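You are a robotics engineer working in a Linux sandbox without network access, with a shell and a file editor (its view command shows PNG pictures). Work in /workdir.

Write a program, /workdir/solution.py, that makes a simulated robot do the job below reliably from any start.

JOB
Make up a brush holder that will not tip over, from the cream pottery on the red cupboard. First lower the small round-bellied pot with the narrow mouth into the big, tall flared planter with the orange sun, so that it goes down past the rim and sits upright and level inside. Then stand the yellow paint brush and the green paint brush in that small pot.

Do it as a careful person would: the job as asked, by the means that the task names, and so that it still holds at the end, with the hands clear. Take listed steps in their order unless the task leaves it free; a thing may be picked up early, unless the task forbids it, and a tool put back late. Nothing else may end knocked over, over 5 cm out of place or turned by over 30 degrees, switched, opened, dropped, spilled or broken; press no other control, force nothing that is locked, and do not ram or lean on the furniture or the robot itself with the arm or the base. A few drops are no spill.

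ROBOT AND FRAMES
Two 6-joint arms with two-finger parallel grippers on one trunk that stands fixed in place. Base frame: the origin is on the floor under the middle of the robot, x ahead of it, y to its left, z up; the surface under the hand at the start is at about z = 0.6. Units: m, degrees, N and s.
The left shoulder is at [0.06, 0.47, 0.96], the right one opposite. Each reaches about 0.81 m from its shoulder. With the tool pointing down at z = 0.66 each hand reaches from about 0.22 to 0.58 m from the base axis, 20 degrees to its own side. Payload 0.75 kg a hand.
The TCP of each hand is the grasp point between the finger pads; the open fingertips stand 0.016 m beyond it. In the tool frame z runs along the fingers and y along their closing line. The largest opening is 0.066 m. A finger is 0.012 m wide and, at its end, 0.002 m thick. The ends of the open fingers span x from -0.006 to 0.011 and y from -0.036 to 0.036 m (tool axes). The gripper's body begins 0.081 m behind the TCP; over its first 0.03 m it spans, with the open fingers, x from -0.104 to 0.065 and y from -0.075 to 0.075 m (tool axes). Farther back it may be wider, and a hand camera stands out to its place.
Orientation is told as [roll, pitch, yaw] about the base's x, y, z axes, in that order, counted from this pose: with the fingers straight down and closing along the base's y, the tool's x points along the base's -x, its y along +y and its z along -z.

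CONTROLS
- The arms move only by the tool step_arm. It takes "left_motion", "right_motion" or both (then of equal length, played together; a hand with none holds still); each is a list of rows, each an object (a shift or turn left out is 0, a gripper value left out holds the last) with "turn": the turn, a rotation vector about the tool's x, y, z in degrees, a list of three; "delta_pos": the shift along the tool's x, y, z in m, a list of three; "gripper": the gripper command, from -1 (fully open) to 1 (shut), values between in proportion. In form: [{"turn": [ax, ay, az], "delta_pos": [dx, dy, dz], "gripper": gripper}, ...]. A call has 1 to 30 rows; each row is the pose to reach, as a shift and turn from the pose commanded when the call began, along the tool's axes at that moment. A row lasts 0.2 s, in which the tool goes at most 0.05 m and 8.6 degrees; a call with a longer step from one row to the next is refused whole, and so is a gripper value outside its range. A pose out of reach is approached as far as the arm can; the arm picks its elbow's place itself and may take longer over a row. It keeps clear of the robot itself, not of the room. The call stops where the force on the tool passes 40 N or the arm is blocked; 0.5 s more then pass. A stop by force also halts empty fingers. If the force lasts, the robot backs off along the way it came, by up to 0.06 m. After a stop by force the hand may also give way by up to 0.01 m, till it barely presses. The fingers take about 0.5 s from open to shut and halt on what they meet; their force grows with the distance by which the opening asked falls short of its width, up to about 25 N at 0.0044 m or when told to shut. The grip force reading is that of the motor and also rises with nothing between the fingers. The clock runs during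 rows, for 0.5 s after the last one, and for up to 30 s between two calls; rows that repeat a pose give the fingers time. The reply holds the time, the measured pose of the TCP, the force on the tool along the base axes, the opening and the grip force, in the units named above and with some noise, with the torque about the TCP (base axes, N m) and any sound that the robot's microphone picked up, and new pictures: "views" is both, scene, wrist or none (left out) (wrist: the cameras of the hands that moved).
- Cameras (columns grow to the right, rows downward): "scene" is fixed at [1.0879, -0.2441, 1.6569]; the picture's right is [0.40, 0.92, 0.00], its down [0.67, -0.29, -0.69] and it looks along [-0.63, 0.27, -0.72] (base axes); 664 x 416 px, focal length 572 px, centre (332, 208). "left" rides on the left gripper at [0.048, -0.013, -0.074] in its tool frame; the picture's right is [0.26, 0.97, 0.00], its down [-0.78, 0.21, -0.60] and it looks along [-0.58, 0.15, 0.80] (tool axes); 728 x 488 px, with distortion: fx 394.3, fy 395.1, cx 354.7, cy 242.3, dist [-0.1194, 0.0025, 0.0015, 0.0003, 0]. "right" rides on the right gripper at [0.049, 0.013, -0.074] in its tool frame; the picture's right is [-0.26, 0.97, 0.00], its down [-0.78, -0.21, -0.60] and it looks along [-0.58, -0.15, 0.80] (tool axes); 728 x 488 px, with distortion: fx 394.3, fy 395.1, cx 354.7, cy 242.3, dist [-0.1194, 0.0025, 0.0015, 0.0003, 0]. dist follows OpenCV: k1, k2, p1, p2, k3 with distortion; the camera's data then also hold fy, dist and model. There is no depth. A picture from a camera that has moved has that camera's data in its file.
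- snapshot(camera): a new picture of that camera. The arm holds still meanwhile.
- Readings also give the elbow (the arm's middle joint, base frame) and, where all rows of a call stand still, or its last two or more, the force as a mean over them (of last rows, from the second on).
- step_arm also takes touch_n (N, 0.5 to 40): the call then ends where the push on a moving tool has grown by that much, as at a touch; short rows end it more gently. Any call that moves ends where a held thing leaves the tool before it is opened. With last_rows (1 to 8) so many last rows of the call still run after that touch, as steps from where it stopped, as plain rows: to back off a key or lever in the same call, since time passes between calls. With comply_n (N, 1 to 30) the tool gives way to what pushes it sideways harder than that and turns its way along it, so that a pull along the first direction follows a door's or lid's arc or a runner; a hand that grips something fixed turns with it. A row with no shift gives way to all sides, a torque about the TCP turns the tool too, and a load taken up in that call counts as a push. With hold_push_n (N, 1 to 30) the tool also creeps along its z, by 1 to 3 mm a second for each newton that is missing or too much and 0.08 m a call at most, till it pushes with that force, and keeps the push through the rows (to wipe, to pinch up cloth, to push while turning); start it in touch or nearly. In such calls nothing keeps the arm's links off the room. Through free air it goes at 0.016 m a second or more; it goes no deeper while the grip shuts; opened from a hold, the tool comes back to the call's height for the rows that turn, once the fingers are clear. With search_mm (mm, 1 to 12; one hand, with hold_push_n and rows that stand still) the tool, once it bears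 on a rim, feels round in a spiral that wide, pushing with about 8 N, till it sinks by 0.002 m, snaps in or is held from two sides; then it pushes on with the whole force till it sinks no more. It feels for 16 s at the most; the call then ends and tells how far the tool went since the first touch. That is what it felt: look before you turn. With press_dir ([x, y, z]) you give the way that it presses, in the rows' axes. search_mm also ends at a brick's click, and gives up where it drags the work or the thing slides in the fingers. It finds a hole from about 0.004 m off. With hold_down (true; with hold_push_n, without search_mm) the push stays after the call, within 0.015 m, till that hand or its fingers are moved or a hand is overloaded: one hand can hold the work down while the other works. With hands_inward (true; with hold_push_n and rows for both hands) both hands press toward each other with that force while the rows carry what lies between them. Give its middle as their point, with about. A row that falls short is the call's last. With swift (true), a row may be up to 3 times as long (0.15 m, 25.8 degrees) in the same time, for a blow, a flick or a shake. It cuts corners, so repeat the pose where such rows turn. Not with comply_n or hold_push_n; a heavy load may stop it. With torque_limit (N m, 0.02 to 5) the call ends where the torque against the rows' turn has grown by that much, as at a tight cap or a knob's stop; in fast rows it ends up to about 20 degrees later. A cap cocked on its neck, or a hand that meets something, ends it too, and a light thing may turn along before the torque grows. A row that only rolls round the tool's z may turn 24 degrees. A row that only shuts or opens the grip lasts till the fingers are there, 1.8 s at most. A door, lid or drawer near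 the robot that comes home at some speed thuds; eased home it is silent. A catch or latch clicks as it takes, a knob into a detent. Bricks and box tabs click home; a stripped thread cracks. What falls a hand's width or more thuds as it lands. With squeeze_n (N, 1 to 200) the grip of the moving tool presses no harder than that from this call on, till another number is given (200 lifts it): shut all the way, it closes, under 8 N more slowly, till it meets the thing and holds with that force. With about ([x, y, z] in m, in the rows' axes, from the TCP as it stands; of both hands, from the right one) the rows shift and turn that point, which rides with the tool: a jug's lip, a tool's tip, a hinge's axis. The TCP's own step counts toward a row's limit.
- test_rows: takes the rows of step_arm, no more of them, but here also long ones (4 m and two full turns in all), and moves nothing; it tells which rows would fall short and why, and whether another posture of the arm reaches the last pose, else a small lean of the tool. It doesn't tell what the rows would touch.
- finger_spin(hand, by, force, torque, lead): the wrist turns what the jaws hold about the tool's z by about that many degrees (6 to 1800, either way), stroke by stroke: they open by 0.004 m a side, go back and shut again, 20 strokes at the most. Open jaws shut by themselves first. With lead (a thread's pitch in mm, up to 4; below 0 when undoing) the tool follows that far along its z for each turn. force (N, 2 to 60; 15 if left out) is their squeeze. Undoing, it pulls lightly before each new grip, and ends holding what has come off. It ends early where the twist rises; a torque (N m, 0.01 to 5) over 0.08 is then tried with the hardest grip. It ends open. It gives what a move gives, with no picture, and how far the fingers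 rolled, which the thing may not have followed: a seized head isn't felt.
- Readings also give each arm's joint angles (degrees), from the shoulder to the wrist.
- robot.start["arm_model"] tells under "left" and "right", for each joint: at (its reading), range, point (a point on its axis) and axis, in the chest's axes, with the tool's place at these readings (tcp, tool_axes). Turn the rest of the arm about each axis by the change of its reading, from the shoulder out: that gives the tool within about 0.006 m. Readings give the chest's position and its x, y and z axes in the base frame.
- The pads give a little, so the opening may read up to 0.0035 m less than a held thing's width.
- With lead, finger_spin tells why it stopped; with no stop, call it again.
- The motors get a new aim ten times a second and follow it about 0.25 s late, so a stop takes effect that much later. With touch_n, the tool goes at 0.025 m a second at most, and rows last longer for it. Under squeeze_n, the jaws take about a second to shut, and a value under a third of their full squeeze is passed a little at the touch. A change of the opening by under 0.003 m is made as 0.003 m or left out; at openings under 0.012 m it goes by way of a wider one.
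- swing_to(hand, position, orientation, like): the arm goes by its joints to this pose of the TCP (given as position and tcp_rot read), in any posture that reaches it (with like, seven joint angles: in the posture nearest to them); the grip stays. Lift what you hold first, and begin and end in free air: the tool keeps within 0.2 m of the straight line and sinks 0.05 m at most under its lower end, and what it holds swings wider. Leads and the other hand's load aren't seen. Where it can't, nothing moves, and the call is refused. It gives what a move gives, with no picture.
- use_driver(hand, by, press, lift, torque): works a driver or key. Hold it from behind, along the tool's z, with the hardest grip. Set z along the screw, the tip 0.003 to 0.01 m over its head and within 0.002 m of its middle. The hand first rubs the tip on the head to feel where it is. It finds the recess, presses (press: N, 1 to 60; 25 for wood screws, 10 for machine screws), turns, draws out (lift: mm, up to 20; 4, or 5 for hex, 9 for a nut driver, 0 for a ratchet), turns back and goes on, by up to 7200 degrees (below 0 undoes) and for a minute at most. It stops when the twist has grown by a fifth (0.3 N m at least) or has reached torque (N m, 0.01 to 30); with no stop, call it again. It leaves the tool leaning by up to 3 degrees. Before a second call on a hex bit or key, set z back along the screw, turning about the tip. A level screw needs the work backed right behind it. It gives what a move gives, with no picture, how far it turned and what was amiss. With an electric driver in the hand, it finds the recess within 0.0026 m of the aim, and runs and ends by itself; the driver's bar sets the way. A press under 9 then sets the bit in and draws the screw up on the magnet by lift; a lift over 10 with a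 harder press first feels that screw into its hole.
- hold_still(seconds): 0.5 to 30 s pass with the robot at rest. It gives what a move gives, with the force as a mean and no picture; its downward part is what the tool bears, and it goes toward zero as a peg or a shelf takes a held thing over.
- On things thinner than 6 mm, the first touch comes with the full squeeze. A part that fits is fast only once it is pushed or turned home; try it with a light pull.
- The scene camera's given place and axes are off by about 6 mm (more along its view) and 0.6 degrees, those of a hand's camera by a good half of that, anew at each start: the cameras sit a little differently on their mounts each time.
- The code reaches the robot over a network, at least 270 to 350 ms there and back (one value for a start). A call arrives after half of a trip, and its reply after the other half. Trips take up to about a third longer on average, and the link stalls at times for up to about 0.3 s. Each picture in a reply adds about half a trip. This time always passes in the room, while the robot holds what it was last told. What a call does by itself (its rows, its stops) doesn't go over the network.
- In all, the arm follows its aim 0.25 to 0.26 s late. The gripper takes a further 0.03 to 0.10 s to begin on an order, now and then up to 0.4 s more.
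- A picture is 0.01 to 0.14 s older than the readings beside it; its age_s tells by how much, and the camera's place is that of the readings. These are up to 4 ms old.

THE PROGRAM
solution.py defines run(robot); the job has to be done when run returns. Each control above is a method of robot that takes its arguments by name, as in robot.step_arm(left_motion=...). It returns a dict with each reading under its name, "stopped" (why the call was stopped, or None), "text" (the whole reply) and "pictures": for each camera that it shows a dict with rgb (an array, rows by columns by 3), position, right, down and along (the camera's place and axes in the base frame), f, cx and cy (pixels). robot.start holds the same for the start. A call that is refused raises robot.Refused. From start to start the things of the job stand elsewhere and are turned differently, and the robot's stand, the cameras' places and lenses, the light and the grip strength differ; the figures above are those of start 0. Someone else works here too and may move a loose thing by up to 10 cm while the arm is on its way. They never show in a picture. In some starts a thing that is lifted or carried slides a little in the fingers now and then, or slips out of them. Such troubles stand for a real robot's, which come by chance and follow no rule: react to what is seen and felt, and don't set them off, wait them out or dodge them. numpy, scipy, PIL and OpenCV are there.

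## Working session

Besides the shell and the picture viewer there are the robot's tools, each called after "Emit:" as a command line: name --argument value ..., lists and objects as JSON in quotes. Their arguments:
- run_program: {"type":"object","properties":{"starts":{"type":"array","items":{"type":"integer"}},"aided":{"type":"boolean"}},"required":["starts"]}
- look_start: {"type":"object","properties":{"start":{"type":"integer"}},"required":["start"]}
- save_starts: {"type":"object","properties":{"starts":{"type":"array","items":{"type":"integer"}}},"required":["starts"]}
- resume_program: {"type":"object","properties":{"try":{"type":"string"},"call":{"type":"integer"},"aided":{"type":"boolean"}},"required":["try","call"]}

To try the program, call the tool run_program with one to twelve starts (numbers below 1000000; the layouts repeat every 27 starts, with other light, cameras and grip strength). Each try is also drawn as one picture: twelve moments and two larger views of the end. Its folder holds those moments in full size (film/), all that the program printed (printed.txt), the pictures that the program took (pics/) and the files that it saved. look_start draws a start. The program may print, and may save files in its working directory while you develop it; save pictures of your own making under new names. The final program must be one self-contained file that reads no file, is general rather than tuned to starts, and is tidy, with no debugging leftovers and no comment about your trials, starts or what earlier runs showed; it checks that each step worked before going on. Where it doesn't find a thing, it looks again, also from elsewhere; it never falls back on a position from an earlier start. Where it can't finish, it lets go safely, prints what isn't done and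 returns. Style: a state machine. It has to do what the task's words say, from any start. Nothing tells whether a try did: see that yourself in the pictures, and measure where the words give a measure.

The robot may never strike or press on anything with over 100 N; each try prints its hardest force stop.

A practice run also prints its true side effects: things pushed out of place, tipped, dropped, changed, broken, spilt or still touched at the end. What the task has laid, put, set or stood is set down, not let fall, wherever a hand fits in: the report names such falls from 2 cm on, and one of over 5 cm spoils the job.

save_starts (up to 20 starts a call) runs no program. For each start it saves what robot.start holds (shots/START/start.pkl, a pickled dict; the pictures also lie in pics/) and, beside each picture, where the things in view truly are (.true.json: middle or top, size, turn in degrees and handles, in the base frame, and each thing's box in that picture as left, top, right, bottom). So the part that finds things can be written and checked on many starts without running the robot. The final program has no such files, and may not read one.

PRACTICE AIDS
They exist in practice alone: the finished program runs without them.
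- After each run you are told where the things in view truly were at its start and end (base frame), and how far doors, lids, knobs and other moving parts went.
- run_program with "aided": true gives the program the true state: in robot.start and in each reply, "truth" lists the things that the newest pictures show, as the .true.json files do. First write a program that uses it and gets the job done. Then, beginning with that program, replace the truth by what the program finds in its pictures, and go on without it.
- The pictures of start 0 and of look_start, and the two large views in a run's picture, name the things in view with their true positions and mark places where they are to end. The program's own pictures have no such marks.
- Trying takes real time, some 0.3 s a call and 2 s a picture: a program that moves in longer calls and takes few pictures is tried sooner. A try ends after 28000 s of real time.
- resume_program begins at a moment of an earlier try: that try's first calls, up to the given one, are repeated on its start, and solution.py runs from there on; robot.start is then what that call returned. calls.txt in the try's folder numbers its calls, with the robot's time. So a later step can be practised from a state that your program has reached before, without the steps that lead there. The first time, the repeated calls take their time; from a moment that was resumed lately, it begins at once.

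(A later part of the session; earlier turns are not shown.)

```bash
cd /workdir; cat src/g_plan.py
```

```text
# ---------------------------------------------------------------- choice of hand, grip and place

POT_OPEN, POT_LOOSE, BRUSH_OPEN = 0.034, 0.018, 0.032
POT_LEAN = 19 * DEG                # how the pot's wall leans in at the rim
TIP_CORNERS = np.array([[0.0076, 0, 0.0175], [-0.0021, 0, 0.0168]])
RELAY_COST = 2.5
SLIDES = (0.022, 0.036)            # how far the planter may be slid to make room

# `relay` is where the thing is to rest on the top if it cannot go straight to its goal.
Plan = namedtuple("Plan", "hand thing grip spin relay cost push", defaults=[False])


def spun(angle):
    return Pose(np.zeros(3), axis_rot(2, angle))


def backed(poses, distance):
    return poses.shifted(-distance * poses.axis)


def is_pottery(thing):
    return isinstance(thing, Vessel)


def lies_flat(thing):
    return not is_pottery(thing) and thing.inside is None


def lies_tipped(thing):
    return is_pottery(thing) and thing.on_top and is_tipped(thing.pose)


def opening(thing):
    if is_pottery(thing):
        return POT_LOOSE if thing.inside else POT_OPEN
    return BRUSH_OPEN


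def grips(thing):
    """Tool poses in the thing's frame with their costs, and whether each will do for the last step."""
    if is_pottery(thing):
        widest = 49 if lies_tipped(thing) else 28
        pitch, side = grid(np.arange(-widest, widest + 1, 7) * DEG, [0, np.pi])
        lean = POT_LEAN if thing.name == "pot" else -10 * DEG
        R = axis_rot(1, np.pi - lean) @ axis_rot(2, side + np.pi / 2) @ axis_rot(1, pitch)
        depth = 0.003 - 0.007 * ramp(np.abs(pitch), 28 * DEG, 49 * DEG)      # a slanted finger would ride on the rim
        p = np.c_[thing.radii[-1] - WALL / 2 + depth * np.sin(lean), 0 * depth, thing.height - depth]
        return Pose(p, R), (pitch / (25 * DEG)) ** 2, np.abs(pitch) < 30 * DEG
    station, pitch, flip = grid([0.03, 0.055, 0.08, 0.105, 0.122, 0.14], np.arange(-35, 36, 10) * DEG, [0, np.pi])
    R = axis_rot(1, np.pi / 2 + pitch) @ axis_rot(2, flip + np.pi)
    depth = (TIP_CORNERS @ np.swapaxes(R, 1, 2))[..., 0]
    overlap = 2 * Brush.RADIUS if thing.inside else Brush.RADIUS
    along = (depth.max(1) - overlap - 0.003 * R[:, 0, 0]) / R[:, 0, 2]
    held = np.stack([np.full_like(along, 0.003), 0 * along, along], -1)
    poses = Pose(station[:, None] * UP - (R @ held[..., None])[..., 0], R)
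    costs = ((station - 0.118) / 0.07) ** 2 + (pitch / (38 * DEG)) ** 4 + 0.2 * (flip > 0)
    return poses, costs, (station > 0.1) & (flip == 0)


def spins(thing, step=10):
    """Turns about the thing's own axis that leave it as it is, and what they cost."""
    if is_pottery(thing):
        angles = np.arange(0, 360, step) * DEG
        return angles, 0 * angles
    if thing.inside and step <= 10:
        angles = np.arange(-105, 106, 15) * DEG
        return angles, (angles / (70 * DEG)) ** 2
    angles = np.array([0, -10, 10, -19, 19, -27, 27, -34, 34] if step <= 10 else [0, -12, 12]) * DEG
    return angles, (angles / (16 * DEG)) ** 2 + (angles / (28 * DEG)) ** 10


def resting(thing, pose):
    """The pose of a thing at rest, with a brush's spin set to zero."""
    return pose if is_pottery(thing) else pointing(pose.p, pose.axis)


def hover(thing, tools):
    """Where the open hand waits above a grip."""
    return tools.shifted(way_up(tools)) if lies_flat(thing) else backed(tools, 0.055)


def way_up(tools):
    """The shift that takes the hand off the top: straight up or, close to the beam, out from under it."""
    return 0.055 * UP + ramp(tools.p[..., :1], BEAM_FRONT + 0.08, BEAM_FRONT + 0.04) * [0.04, 0, -0.027]


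def top_stages(thing, tools):
    touch = (thing, "top")
    return [(tools, opening(thing), None, touch), (hover(thing, tools), opening(thing), None, ()),
            (tools.shifted(0.55 * way_up(tools)), 0.008, None, touch)]


def goal_vessel(world, thing):
    return world.things["planter" if is_pottery(thing) else "pot"]


def goal_poses(world, thing):
    """Poses in which the thing may be let go at the end, and what they cost."""
    vessel = goal_vessel(world, thing)
    floor = world.where(vessel).p + FLOOR * UP
    if is_pottery(thing):          # a pot that has sagged in the fingers may touch down a little askew
        lean, toward, spin = grid(np.array([0, 3, 6] if thing.hand else [0]) * DEG, np.arange(0, 360, 45) * DEG,
                                  spins(thing)[0])
        R, keep = rot(lean[:, None] * heading(toward)) @ axis_rot(2, spin), (lean > 0) | (toward == 0)
        middle = floor + (POT_MIDDLE + thing.radii[0] * np.sin(lean))[:, None] * UP
        return Pose(middle - POT_MIDDLE * R[..., 2], R)[keep], lean[keep] / (2 * DEG)
    toward, lean, aside, spin = grid(np.arange(0, 360, 15) * DEG, np.array([12, 22, 30]) * DEG, [0, -0.012, 0.012],
                                     np.arange(-120, 121, 30) * DEG)
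    ahead = np.sqrt((vessel.mouth - 0.011) ** 2 - aside ** 2) - (vessel.height - FLOOR) * np.tan(lean)
    foot = ahead[:, None] * heading(toward) + aside[:, None] * heading(toward + np.pi / 2) + 0.004 * UP
    poses = Pose(floor + foot, axis_rot(2, toward) @ axis_rot(1, lean) @ axis_rot(2, spin + np.pi))
    costs = 0.3 * ((lean - 19 * DEG) / (12 * DEG)) ** 2 + 0.15 * (aside != 0)
    if any(isinstance(t, Brush) and t.inside for t in world.things.values()):
        return poses, costs
    keep = aside == 0              # the first brush had better lean away from where the hands come from
    return poses[keep], (costs + 1.5 * ramp(np.abs(spin), 90 * DEG, 20 * DEG))[keep]


def goal_rise(world, thing, poses):
    """The shift from goal poses to where the thing waits over the vessel's middle, clear of the planter."""
    return (world.where(goal_vessel(world, thing)).p - poses.p) * [1, 1, 0] + 0.125 * UP


def goal_costs(space, thing, poses, grip):
    """Cost of each goal pose with each grip, as grips by poses. Plans keep a margin that a held thing may use up."""
    spare = 0.003 * (thing.hand is not None)
    tools, rise = poses[None] @ grip[:, None], goal_rise(space.world, thing, poses)
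    if is_pottery(thing):
        return space.cost([(tools, POT_LOOSE, None, ()), (tools.shifted(rise), 0.006, None, ()),
                           (backed(tools, 0.03), POT_LOOSE, None, ())], least=-0.001 - spare)
    costs = space.cost([(tools, BRUSH_OPEN, None, ()), (tools.shifted(rise), 0.008, None, ()),
                        (tools.shifted(0.2 * rise), 0.008, None, ()), (tools.shifted(0.45 * rise), 0.008, None, ()),
                        (backed(tools, 0.06), BRUSH_OPEN, None, ())], least=0.002 - spare)
    shaft = np.concatenate([poses.shifted(k * rise).apply(thing.spheres()[0]) for k in np.arange(0, 0.9, 0.06)], 1)
    for other, into in space.things:
        if not is_pottery(other):
            costs += 2 * ramp(other.gap(shaft @ into.R.T + into.p).min(1) - Brush.RADIUS, 0.008, -0.004)
    return costs


def footprint(thing, poses):
    if is_pottery(thing):
        return poses.apply(np.vstack([thing.rings[5, ::4], [0, 0, 0]]))
    return poses.apply(np.array([(0, y, s) for s in np.arange(0, 0.181, 0.02) for y in (-0.012, 0.012)]))


def room_on_top(world, thing, poses):
    """How far the thing, standing in each of these poses, is from the top's edges and the other things."""
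    points = footprint(thing, poses)
    room = world.inset(points).min(1)
    for other in world.things.values():
        if other.known and other.on_top and other is not thing:
            if is_pottery(other):
                gap = length((points - world.middle(other))[..., :2]) - other.radius
            else:
                gap = other.gap(world.where(other).inv().apply(points * [1, 1, 0] + TOP * UP))
            room = np.minimum(room, gap.min(1))
    return room


def free_spots(world, thing):
    """Poses on the bare top in which the thing can be set down for another grip, and what they cost."""
    spots, here = top_points(0.025).reshape(-1, 3), world.middle(thing)
    spots = spots[(world.inset(spots) > 0.03) & (length((spots - here)[:, :2]) < 0.45)]
    if is_pottery(thing):
        poses, margin = Pose(spots, np.eye(3)), 0.012
    else:
        i, angle = grid(np.arange(len(spots)), np.arange(0, 360, 30) * DEG)
        poses, margin = lying(spots[i], angle), 0.008
    points, room = footprint(thing, poses), room_on_top(world, thing, poses)
    covered_by_it = (length((points - here)[..., :2]) < 0.06) & thing.on_top
    keep = (room > margin) & (world.is_bare(points) | covered_by_it).all(1)
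    return poses[keep], ramp(room[keep], margin + 0.025, margin)


def top_costs(space, thing, poses, grip, step=10):
    """Cost of each grip with each spin for a thing that rests in these poses, as poses by grips by spins."""
    angles, costs = spins(thing, step)
    tools = poses[:, None, None] @ spun(angles)[None, None] @ grip[None, :, None]
    return space.cost(top_stages(thing, tools), -0.001 if thing.inside else 0.002) + costs


def pick_costs(world, thing, hand, avoid=()):
    """Cost of taking the thing where it is, as grips by spins. `avoid` lists (hand, tool pose) that failed."""
    grip, grip_costs, _ = grips(thing)
    here = resting(thing, world.where(thing))
    costs = top_costs(Space(world, hand, other_arm=False), thing, here[None], grip)[0] + grip_costs[:, None]
    tools = here @ spun(spins(thing)[0])[None] @ grip[:, None]
    for tried in (pose for tried_hand, pose in avoid if tried_hand == hand):
        costs += 2 * ramp(length(tools.p - tried.p) / 0.04 + length(tools.R - tried.R).sum(-1) / 1.5, 1, 0)
    return costs


def finish_costs(world, thing, hand):
    """Cost of bringing the thing to its goal with each grip."""
    grip, _, final = grips(thing)
    goals, extra = goal_poses(world, thing)
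    costs = np.full(len(final), np.inf)
    costs[final] = (goal_costs(Space(world, hand, thing, other_arm=False), thing, goals, grip[final]) + extra).min(1)
    return costs


def choose_plan(world, thing, avoid=(), misfits=()):
    """The cheapest way to get a thing to its goal, if need be by setting it down on the way.

    `misfits` lists the pushes that were made and the plans whose grip turned out not to suit the goal.
    """
    (grip, grip_costs, _), angles = grips(thing), spins(thing)[0]
    picks = {hand: pick_costs(world, thing, hand, avoid) for hand in HANDS}
    finish = {hand: finish_costs(world, thing, hand) for hand in HANDS}
    for plan in misfits:
        finish[plan.hand] += 2 * (length(grip.R - plan.grip.R).sum(-1) < 0.01)
    plans = []
    for hand in HANDS:
        total = picks[hand] + finish[hand][:, None]
        g, s = np.unravel_index(total.argmin(), total.shape)
        plans.append(Plan(hand, thing, grip[g], angles[s], None, total[g, s]))
    if min(plan.cost for plan in plans) > RELAY_COST + 1:
        spots, spot_costs = free_spots(world, thing)
        spaces = {hand: Space(world, hand, without=thing, other_arm=False) for hand in HANDS}
        onward = np.full(len(spot_costs), np.inf)
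        for hand in HANDS:
            good = cheapest(finish[hand] + grip_costs, 6)
            costs = top_costs(spaces[hand], thing, spots, grip[good], 20).min(2) + (finish[hand] + grip_costs)[good]
            onward = np.minimum(onward, costs.min(1, initial=np.inf))
        near = cheapest(onward + spot_costs, 400)
        for hand in HANDS:
            good = cheapest(picks[hand].min(1), 24)
            total = top_costs(spaces[hand], thing, spots[near], grip[good], 20).min(2) + picks[hand].min(1)[good] \
                + (onward + spot_costs)[near, None] + RELAY_COST
            if total.size:
                i, g = np.unravel_index(total.argmin(), total.shape)
                plans.append(Plan(hand, thing, grip[good[g]], angles[picks[hand][good[g]].argmin()],
                                  spots[near[i]], total[i, g]))
    if lies_tipped(thing):
        plans.append(choose_push(world, 3 * sum(plan.push for plan in misfits)))
    return best_plan(plans)


def hardship(world, things):
    """How hard it is to pick up the things and to bring the first to its goal, with the best hand for each."""
    costs = [min(pick_costs(world, thing, hand).min() for hand in HANDS) for thing in things]
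    costs.append(min((finish_costs(world, things[0], hand) + grips(things[0])[1]).min() for hand in HANDS))
    return np.minimum(costs, 15).sum()


def choose_slide(world, things, moved):
    """A plan that slides the planter a little, if that makes it much easier to deal with the things."""
    planter = world.things["planter"]
    (grip, grip_costs, _), angles, here = grips(planter), spins(planter)[0], world.where(planter)
    ways, distances = grid(np.arange(0, 360, 30) * DEG, SLIDES)
    shifts = distances[:, None] * heading(ways)
    spots = here.shifted(shifts)
    leading = spots.p[:, None] + planter.radii[0] * heading(ways[:, None] + np.linspace(-1, 1, 9))
    extra = 40 * distances + 3 * (1 - world.is_bare(leading).mean(1))
    extra[(room_on_top(world, planter, spots) < 0) | (length(shifts + moved) > SLIDES[-1] + 0.002)] = np.inf
    offsets = angles - ways[:, None]
    extra = (extra[:, None] + 8 * np.sin(offsets) ** 2 + (np.cos(offsets) < 0))[:, None] + grip_costs[:, None]
    load = [planter] + world.contents(planter)
    best = Plan(None, planter, None, None, None, hardship(world, things) - 1)
    starts = {hand: top_costs(Space(world, hand, other_arm=False), planter, here[None], grip)[0] for hand in HANDS}
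    for i in np.flatnonzero(np.isfinite(extra).any((1, 2))):
        poses = [t.pose for t in load]
        for thing in load:
            thing.pose = thing.pose.shifted(shifts[i])
        after = hardship(world, things)
        for hand in HANDS:
            there = top_costs(Space(world, hand, other_arm=False), planter, spots[i][None], grip)[0]
            costs = after + extra[i] + (starts[hand] + there) / 2
            g, s = np.unravel_index(costs.argmin(), costs.shape)
            if costs[g, s] < best.cost:
                best = Plan(hand, planter, grip[g], angles[s], spots[i], costs[g, s])
        for thing, pose in zip(load, poses):
            thing.pose = pose
    return best if best.hand else None


def righting_stroke(pose):
    """For a pot on its side: the way of a push on the top of its rim, and where the pot then stands.

    The fingers rise faster than the rim, so that their friction lifts it instead of holding it down.
    """
    ahead = heading(bearing(pose.axis))
    pivot = pose.apply(np.array([[0.03, 0, 0]]))[0] * [1, 1, 0] + TOP * UP
    angles = np.array([tilt(pose), 52 * DEG, 26 * DEG]) - 39 * DEG
    rim = 0.103 * np.c_[np.sin(angles), np.cos(angles)]
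    way = pivot + (rim + [[0.026, -0.009], [0.008, 0.003], [0.006, 0.004]]) @ [ahead, UP]
    return way, Pose(pivot - 0.03 * ahead, np.eye(3))


def choose_push(world, handicap):
    """A plan that tips the fallen pot back onto its base with the fingertips, or None."""
    pot, pose = world.things["pot"], world.where(world.things["pot"])
    way, upright = righting_stroke(pose)
    room = room_on_top(world, pot, upright[None])[0]
    if world.inset(upright.p) < 0.035 or room < -0.028:
        return None
    pitch, roll, flip = grid(np.arange(-27, 37, 9) * DEG, np.arange(-24, 25, 8) * DEG, [0, np.pi])
    R = axis_rot(2, bearing(pose.axis)) @ axis_rot(1, np.pi + pitch) @ axis_rot(0, roll) @ axis_rot(2, flip)
    tools, plans = Pose(way[0], R), []
    extra = ((pitch - 9 * DEG) / (24 * DEG)) ** 2 + (roll / (16 * DEG)) ** 2 + handicap
    extra += 10 * ramp(room, -0.008, -0.028) + 6 * (1 - world.is_bare(footprint(pot, upright)).mean())
    for hand in HANDS:
        costs = extra + Space(world, hand, other_arm=False).cost(top_stages(pot, tools))
        costs += Space(world, hand, pot, other_arm=False).cost([(Pose(p, R), POT_OPEN, None, ()) for p in way])
        plans += [Plan(hand, pot, pose.inv() @ tools[i], 0, upright, costs[i], True) for i in cheapest(costs, 1)]
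    return best_plan(plans)


def best_plan(plans):
    return min((plan for plan in plans if plan and np.isfinite(plan.cost)), key=lambda plan: plan.cost, default=None)


def cheapest(costs, count):
    order = np.argsort(costs)[:count]
    return order[np.isfinite(costs[order])]


def choose_view(world, hand, targets, steep=False, avoid=()):
    """A posture from which the hand's camera sees the target points, not from the places in `avoid`, or None."""
    random, count = world.random, 4000
    space, centre = Space(world, hand), targets.mean(0)
    size = length(targets - centre).max()
    slant = np.sqrt(random.uniform(0, 1, count)) * (30 if steep else 50) * DEG
    R = axis_rot(2, random.uniform(-np.pi, np.pi, count)) @ axis_rot(1, np.pi - slant) \
        @ axis_rot(2, random.uniform(-np.pi, np.pi, count))
    distance = random.uniform(0.16, 0.34, count) + size
    cameras = Pose(centre - distance[:, None] * R[..., 2], R @ axis_rot(0, -10 * DEG))
    q = inverse(hand, cameras @ world.mounts[hand].inv())
    keep = np.flatnonzero(space.slack(q).min(1) > 4 * DEG)[:500]
    keep = keep[space.clearance(q[keep], FULL_OPEN) > 0.04]
    costs = slant[keep] / 0.5 + distance[keep] / 0.25 + length((q[keep] - world.joints(hand)) * REACH) / 0.35
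    for eye in avoid:
        costs += 3 * ramp(length(cameras.p[keep] - eye), 0.12, 0.03)
    best = [(cost + 4 * world.hidden(targets, cameras.p[i]).mean(), i)
            for cost, i in sorted(zip(costs, keep))[:40]]
    return q[min(best)[1]] if best else None


def choose_park(world, hand, eye):
    """A posture over the beam that leaves the top to the other arm and to the scene camera at `eye`."""
    side, space = 1 if hand == "left" else -1, Space(world, hand)
    waist, shoulder, elbow = grid(np.arange(-90, 91, 15) * DEG, np.array([-60, -45, -30]) * DEG,
                                  np.array([25, 40, 55]) * DEG)
    q = np.stack([waist, shoulder, elbow, 0 * waist, np.minimum(80 * DEG - shoulder - elbow, 100 * DEG), 0 * waist], -1)
    points, radii = arm_spheres(hand, q, FULL_OPEN)
    costs = length((q - world.joints(hand)) * REACH) - 4 * np.minimum((side * points[..., 1]).min(1), 0.3)
    for thing in world.things.values():
        if thing.known:
            ray = unit(world.where(thing).p - eye)
            miss = length(np.cross(points - eye, ray)) - radii
            costs += (0.3 if thing.name in ("bowl", "cup") else 1) * ramp(miss.min(1), 0.06, 0)
    costs[space.clearance(q, FULL_OPEN) < 0.04] = np.inf
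    return [q[i] for i in cheapest(costs, 4)]
```

```bash
cd /workdir; cat src/h_arm.py src/f_space.py
```

```text
# ---------------------------------------------------------------- moving an arm

class Setback(Exception):
    """A step did not go as planned."""


class Arm:
    """Moves one arm along joint paths and makes up for the lag that friction leaves in its joints."""

    def __init__(self, robot, world, hand):
        self.robot, self.world, self.hand = robot, world, hand
        self.command = world.readings[hand].q
        self.way = np.zeros(6)              # the way that each joint last went
        self.learned = np.zeros((2, 6))     # further lag when going up and going down

    @property
    def width(self):
        return self.world.readings[self.hand].width

    @property
    def tool(self):
        return self.world.tool(self.hand)

    def lag(self, q, way):
        """The reading less the command, once the joints have come to rest after going these ways."""
        reach = length((forward(self.hand, q)[1] - SHOULDER[self.hand])[:2])
        rising = np.array([-0.12, -0.3, -0.7, -0.15, 0.55, -0.1]) * DEG + self.learned[0]
        falling = np.array([0.14, 0.2 + 3.2 * reach, 0.1, 0.1, 0.8, 0.25]) * DEG + self.learned[1]
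        return np.where(way > 0, rising, np.where(way < 0, falling, 0))

    def send(self, commands, width=None, **options):
        """Plays rows through these joint commands, with one opening or one for each row; returns the last reply."""
        for first in range(0, len(commands), 30):
            batch = np.array(commands[first:first + 30])
            steps = tool_at(self.hand, self.command).inv() @ tool_at(self.hand, batch)
            rows = [{"delta_pos": p.tolist(), "turn": turn.tolist()} for p, turn in zip(steps.p, rotvec(steps.R) / DEG)]
            for row, gap in zip(rows, [] if width is None else np.atleast_1d(width)):
                row["gripper"] = float(np.clip(1 - 2 * gap / FULL_OPEN, -1, 1))
            try:
                reply = self.robot.step_arm(**{self.hand + "_motion": rows}, **options)
            except self.robot.Refused as refusal:
                raise Setback(f"a move was refused ({refusal})")
            self.note(reply)
            self.command = batch[-1]
            if reply["stopped"] or "as far as the arm can" in reply["text"]:
                self.resync()
            if reply["stopped"]:
                raise Setback(f"the {self.hand} arm {reply['stopped']}")
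        return reply

    def note(self, reply):
        for hand in HANDS:
            self.world.note_reading(hand, read_arm(hand, reply))

    def resync(self):
        """Rows count from the commanded pose; where that is not known, sets it to where the arm is."""
        reading = self.world.readings[self.hand]
        self.command, self.way = reading.q - [0, 0.4 * DEG, 0, 0, 0, 0], np.zeros(6)
        pose = tool_at(self.hand, self.command)
        angles = Rotation.from_matrix(pose.R @ DOWN_POSE).as_euler("xyz", degrees=True)
        try:
            self.note(self.robot.swing_to(hand=self.hand, position=pose.p.tolist(), orientation=angles.tolist(),
                                          like=list(reading.angles)))
        except self.robot.Refused:
            self.command = reading.q

    def rest(self, width=None, rows=1, **options):
        return self.send([self.command] * rows, width, **options)

    def shut(self):
        """Closes the fingers in small steps, so that they do not jolt what they touch."""
        widths = np.r_[np.arange(self.width - 0.006, 0.007, -0.006), 0, 0]
        self.rest(widths, rows=len(widths))

    def follow(self, legs, step=0.04, width=None, free=True, **options):
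        """Goes through legs of true joint vectors, `step` metres a row, with a short halt after each."""
        start = here = self.world.readings[self.hand].q
        last, commands, travel = self.command, [], np.zeros(6)
        for leg in legs:
            corners = [last]
            for there in self.world.motor_joints(self.hand, np.array(leg)):
                change = there - here
                way = np.where(np.abs(change) > 0.06 * DEG, np.sign(change), self.way)
                travel = np.where(way == self.way, travel, 0) + np.abs(change)
                corners += [here - self.lag(here, way), there - self.lag(there, way)]
                here, self.way = there, way
            corners = list(np.minimum(corners, Q_STOP))
            fine = np.vstack([np.linspace(a, b, int(np.abs(b - a).max() / (0.3 * DEG)) + 2)[:-1]
                              for a, b in zip(corners, corners[1:])] + corners[-1:])
            tools = tool_at(self.hand, fine)
            turns = length(rotvec((tools[:-1].inv() @ tools[1:]).R))
            need = np.maximum(length(np.diff(tools.p, axis=0)) / step, turns / min(7 * DEG, 5 * step))
            clock = np.r_[0, np.cumsum(np.maximum(need, np.abs(np.diff(fine, axis=0)).max(1) / (9 * DEG)) + 1e-9)]
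            ticks = np.linspace(0, clock[-1], int(clock[-1]) + 2)[1:]
            last = corners[-1]
            commands += list(np.stack([np.interp(ticks, clock, column) for column in fine.T], -1)) + [last]
        self.send(commands, width, **options)
        if free:
            q = self.world.readings[self.hand].q
            surprise = np.clip(q - here, -2 * DEG, 2 * DEG) * np.where(travel > 0.5 * DEG, 0.8, 0.5)
            self.learned += surprise * np.where([self.way >= 0, self.way <= 0], 1, 0.4)

    def line(self, goal, step=0.015, width=None, free=True, **options):
        """Goes straight to a true tool pose."""
        start = self.tool
        count = int(length(goal.p - start.p) / 0.015 + length(rotvec(goal.R @ start.R.T)) / (5 * DEG)) + 1
        q = inverse(self.hand, start.toward(goal, np.arange(1, count + 1) / count))
        here = self.world.joints(self.hand)
        slack = Space(self.world, self.hand, other_arm=False).slack
        allowed = np.minimum(slack(here), 0) - np.array([10, 2, 10, 15, 7, 5]) * DEG
        if not (slack(q) > allowed).all() or np.abs(np.diff(np.vstack([here, q]), axis=0)).max() > 40 * DEG:
            raise Setback(f"a straight move is out of the {self.hand} arm's reach")
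        self.follow([q], step, width, free, **options)

    def trim(self, goal, within=0.0035):
        """Closes what is left of the gap to a true tool pose."""
        for _ in range(2):
            if length(goal.p - self.tool.p) + 0.06 * length(rotvec(goal.R @ self.tool.R.T)) < within:
                return
            self.line(goal)

    def travel(self, goal, width=None, load=None):
        """Goes through free air to a true joint vector; tells whether there was a path."""
        space = Space(self.world, self.hand)
        path = space.path(self.world.joints(self.hand), goal, max(self.width, width or 0), load)
        if path is not None:
            self.follow([[q] for q in path], 0.02 if load else 0.04, width)
        return path is not None


# ---------------------------------------------------------------- free space and paths

Q_LOW = np.array([-150, -90, -62, -150, 14, -168]) * DEG
Q_HIGH = np.array([150, 69, 78, 150, 118, 168]) * DEG
Q_STOP = np.array([179, 69.8, 90, 179, 127, 179]) * DEG
REACH = np.array([0.5, 0.5, 0.4, 0.2, 0.25, 0.12])   # about how far the hand goes for a radian of each joint
TIP_SPHERES, FINGER_SPHERES = 4, 16
CLUTTER = 0.015                    # height of flat things, such as keys, that may lie on the top


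def hand_spheres(hand, width):
    """Spheres that fill the gripper in the tool's frame: fingertips first, then fingers, then the rest."""
    finger = [(0.003, 0.002, 0.012, 0.005), (0.002, 0.004, 0.002, 0.007),
              (0.006, 0.008, -0.012, 0.008), (-0.006, 0.008, -0.012, 0.008),
              (0.013, 0.010, -0.028, 0.010), (-0.013, 0.010, -0.028, 0.010),
              (0.018, 0.011, -0.046, 0.012), (-0.018, 0.011, -0.046, 0.012),
              (0.012, 0.016, -0.068, 0.016), (-0.012, 0.016, -0.068, 0.016)]
    rows = [(x, side * (width / 2 + y), z, r) for x, y, z, r in finger for side in (1, -1)]
    rows += [(x, y, -0.093, 0.016) for x in (-0.015, 0.015) for y in (-0.061, -0.03, 0, 0.03, 0.061)]
    rows += [(-0.083, 0, -0.108, 0.031), (-0.045, 0, -0.115, 0.02),
             (0.053, -0.013 if hand == "left" else 0.013, -0.081, 0.014),
             (0, 0, -0.125, 0.035), (0, 0, -0.16, 0.04), (0, 0, -0.2, 0.042)]
    rows = np.array(rows)
    return rows[:, :3], rows[:, 3]


def arm_spheres(hand, q, width):
    elbow, wrist, tool = forward(hand, q)
    centres, radii = hand_spheres(hand, width)
    f, g = np.linspace(0, 0.83, 6)[:, None], np.array([0.5, 0.75])[:, None]
    fore = elbow[..., None, :] * (1 - f) + wrist[..., None, :] * f
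    upper = SHOULDER[hand] * (1 - g) + elbow[..., None, :] * g
    return (np.concatenate([tool.apply(centres), fore, upper], -2),
            np.r_[radii, 0.05, 0.045, 0.04, 0.035, 0.035, 0.04, 0.05, 0.05])


def corner_gap(a, b):
    """Distance from a solid quadrant, given the distances beyond its two faces."""
    return np.hypot(np.maximum(a, 0), np.maximum(b, 0)) + np.minimum(np.maximum(a, b), 0)


class Space:
    """What one arm must keep clear of, as the world is estimated now."""

    def __init__(self, world, hand, without=None, other_arm=True):
        self.world, self.hand = world, hand
        self.things = [(t, world.where(t).inv()) for t in world.things.values()
                       if t.known and t.hand is None and t is not without]
        self.offsets = world.x[world.at[hand, "joints"]]
        self.other = None
        if other_arm:
            other = other_hand(hand)
            centres, radii = arm_spheres(other, world.joints(other), world.readings[other].width)
            keep = np.r_[0:FINGER_SPHERES:3, FINGER_SPHERES:len(radii)]
            self.other = centres[keep], radii[keep] + 0.015

    def slack(self, q):
        """How far joint vectors are from the nearest limit; NaN counts as beyond it."""
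        motor = np.nan_to_num(q - self.offsets, nan=9)
        return np.minimum(motor - Q_LOW, Q_HIGH - motor)

    def clearance(self, q, width, load=None, touch=()):
        """Least gap for each joint vector. The fingers may meet what is in `touch`; `load` is (thing, pose)."""
        points, radii = arm_spheres(self.hand, q, width)
        links = np.arange(len(radii) - 8, len(radii))
        if load:
            centres, sizes = load[0].spheres()
            points = np.concatenate([points, (tool_at(self.hand, q) @ load[1]).apply(centres)], -2)
            radii = np.r_[radii, sizes]
        x, y, z = np.moveaxis(points, -1, 0)
        gap = z - TOP
        gap[..., FINGER_SPHERES:links[-1]] -= CLUTTER
        if "top" in touch:
            gap[..., :TIP_SPHERES] = 1
        beam = corner_gap(x - BEAM_FRONT, np.maximum(BEAM_Z[0] - z, z - BEAM_Z[1]))
        gap = np.minimum(gap, np.maximum(beam, np.abs(y) - BEAM_SIDE))
        tower = corner_gap(np.hypot(x - SHOULDER["left"][0], np.abs(y) - SHOULDER["left"][1]) - 0.09, z - 1.0)
        tower[..., links] = 1
        gap = np.minimum(gap, np.minimum(tower, self.world.beyond_lost(points)))
        if self.world.back:
            depth = self.world.back[1] - points @ self.world.back[0] - 0.015
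            gap = np.minimum(gap, np.minimum(corner_gap(depth, SHELF_Z[0] - z), depth + WALL_GAP))
        for thing, into in self.things:
            apart = thing.gap(points @ into.R.T + into.p)
            if thing in touch:
                apart[..., :FINGER_SPHERES] = 1
            gap = np.minimum(gap, apart)
        if self.other:
            centres, sizes = self.other
            squares = (points ** 2).sum(-1)[..., None] - 2 * points @ centres.T + (centres ** 2).sum(-1)
            gap = np.minimum(gap, (np.sqrt(np.maximum(squares, 0)) - sizes).min(-1))
        return (gap - radii).min(-1)

    def cost(self, stages, least=0.002):
        """Cost of passing through stages (poses, width, load, touch) of one shape; inf where it cannot be done."""
        shape = stages[0][0].shape
        index, total, first = np.arange(int(np.prod(shape))), 0, None
        joints = []
        for poses, *_ in stages:
            q = inverse(self.hand, Pose(poses.p.reshape(-1, 3)[index], poses.R.reshape(-1, 3, 3)[index]))
            slack = self.slack(q)
            first = q if first is None else first
            keep = (slack.min(-1) > 0) & (np.abs(q - first).max(-1) < 50 * DEG)
            total = np.maximum(total, (ramp(slack, np.array([8, 6, 14, 40, 16, 20]) * DEG, 0) ** 2).sum(-1))[keep]
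            index, first, joints = index[keep], first[keep], [j[keep] for j in joints + [q]]
        tight = np.ones(len(index))
        for q, (_, *rest) in zip(joints, stages):
            live = np.flatnonzero(tight > least)
            for part in np.array_split(live, len(live) // 3000 + 1):
                tight[part] = np.minimum(tight[part], self.clearance(q[part], *rest))
        costs = np.full(int(np.prod(shape)), np.inf)
        costs[index] = np.where(tight > least, total + 3 * ramp(tight, 0.022, 0) ** 2, np.inf)
        return costs.reshape(shape)

    def hazard(self, q, load):
        """How much harm it would do to lose the load at these joint vectors: high up, near an edge, over pottery."""
        thing, pose = load[0], tool_at(self.hand, q) @ load[1]
        middle = pose.p + pose.axis * thing.height / 2
        harm = ((middle[..., 2] - TOP) / 0.12) ** 2 + 5 * ramp(self.world.inset(middle), 0.1, 0)
        for other, into in self.things:
            if isinstance(other, Vessel) and other.on_top:
                harm += 2 * ramp(length((middle @ into.R.T + into.p)[..., :2]) - other.radius, 0.06, 0)
        return harm + (15 * (1 - pose.axis[..., 2]) if isinstance(thing, Vessel) else 0)

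    def waypoints(self, start, goal, spread):
        """Random joint vectors near the way between two others, drawn both by the joints and by the tool's pose."""
        random, count = self.world.random, 300
        shares = np.clip(random.uniform(-0.3, 1.3, (3, count, 1)), 0, 1)
        noise = spread * random.uniform(0.1, 1, (count, 1)) * random.standard_normal((count, 6))
        detour = (noise * [18, 18, 18, 10, 18, 10] - [0, 7 * spread, 0, 0, 0, 0]) * DEG
        by_joints = start + shares[0] * (goal - start) + detour
        a, b = tool_at(self.hand, start), tool_at(self.hand, goal)
        places = a.p + (b.p - a.p) * np.concatenate([shares[0], shares[0], shares[1]], 1) + 0.07 * noise[:, :3]
        by_tool = inverse(self.hand, Pose(places, a.toward(b, (shares[0] + shares[2])[:, 0] / 2).R))
        return random.permutation(np.vstack([by_joints, by_tool]))

    def path(self, start, goal, width, load=None):
        """Joint vectors that lead from start to goal through free air, or None."""
        ends = np.array([start, goal])
        tips, gaps = tool_at(self.hand, ends).p, self.clearance(ends, width, load)

        def free(q):
            away = length(tool_at(self.hand, q).p[:, None] - tips)
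            return self.clearance(q, width, load) > np.minimum((gaps - 0.003 + 0.2 * away).min(1), 0.025)

        def passable(a, b):
            steps = int(np.abs((b - a) * REACH).sum() / 0.012) + 2
            return free(np.linspace(a, b, steps)).all()

        def best_route(nodes):
            nodes = nodes[self.slack(nodes).min(1) > 0]
            nodes = np.vstack([ends, nodes[free(nodes)][:160]])
            costs = length((nodes[:, None] - nodes) * REACH)
            if load:
                harm = self.hazard(nodes, load)
                costs *= 0.3 + (harm[:, None] + harm + 4 * self.hazard((nodes[:, None] + nodes) / 2, load)) / 6
            route = lazy_route(costs + 0.06, lambda i, j: passable(nodes[i], nodes[j]))
            return None if route is None else nodes[route[1:]]

        if not load and passable(start, goal):
            return ends[1:]
        for spread in (0.5, 1, 1.6):
            route = best_route(self.waypoints(start, goal, spread))
            if route is not None:
                break
        for spread in (5 * DEG, 2.5 * DEG):
            if load and route is not None and len(route) > 1:
                near = np.tile(route[:-1], (80, 1))
                near[len(route) - 1:] += spread * self.world.random.standard_normal(near[len(route) - 1:].shape)
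                better = best_route(near)
                route = route if better is None else better
        return route


def lazy_route(costs, passable):
    """The cheapest route from node 0 to node 1, or None; only edges that it would use are tested."""
    checked = set()
    for _ in range(300):
        before = dijkstra(costs, indices=1, return_predecessors=True)[1]
        if before[0] < 0:
            break
        route = [0]
        while route[-1] != 1:
            route.append(before[route[-1]])
        blocked = next((edge for edge in zip(route, route[1:]) if edge not in checked and not passable(*edge)), None)
        if blocked is None:
            return route
        checked.update(zip(route, route[1:route.index(blocked[1])]))
        costs[blocked] = costs[blocked[::-1]] = 0
    return None
```

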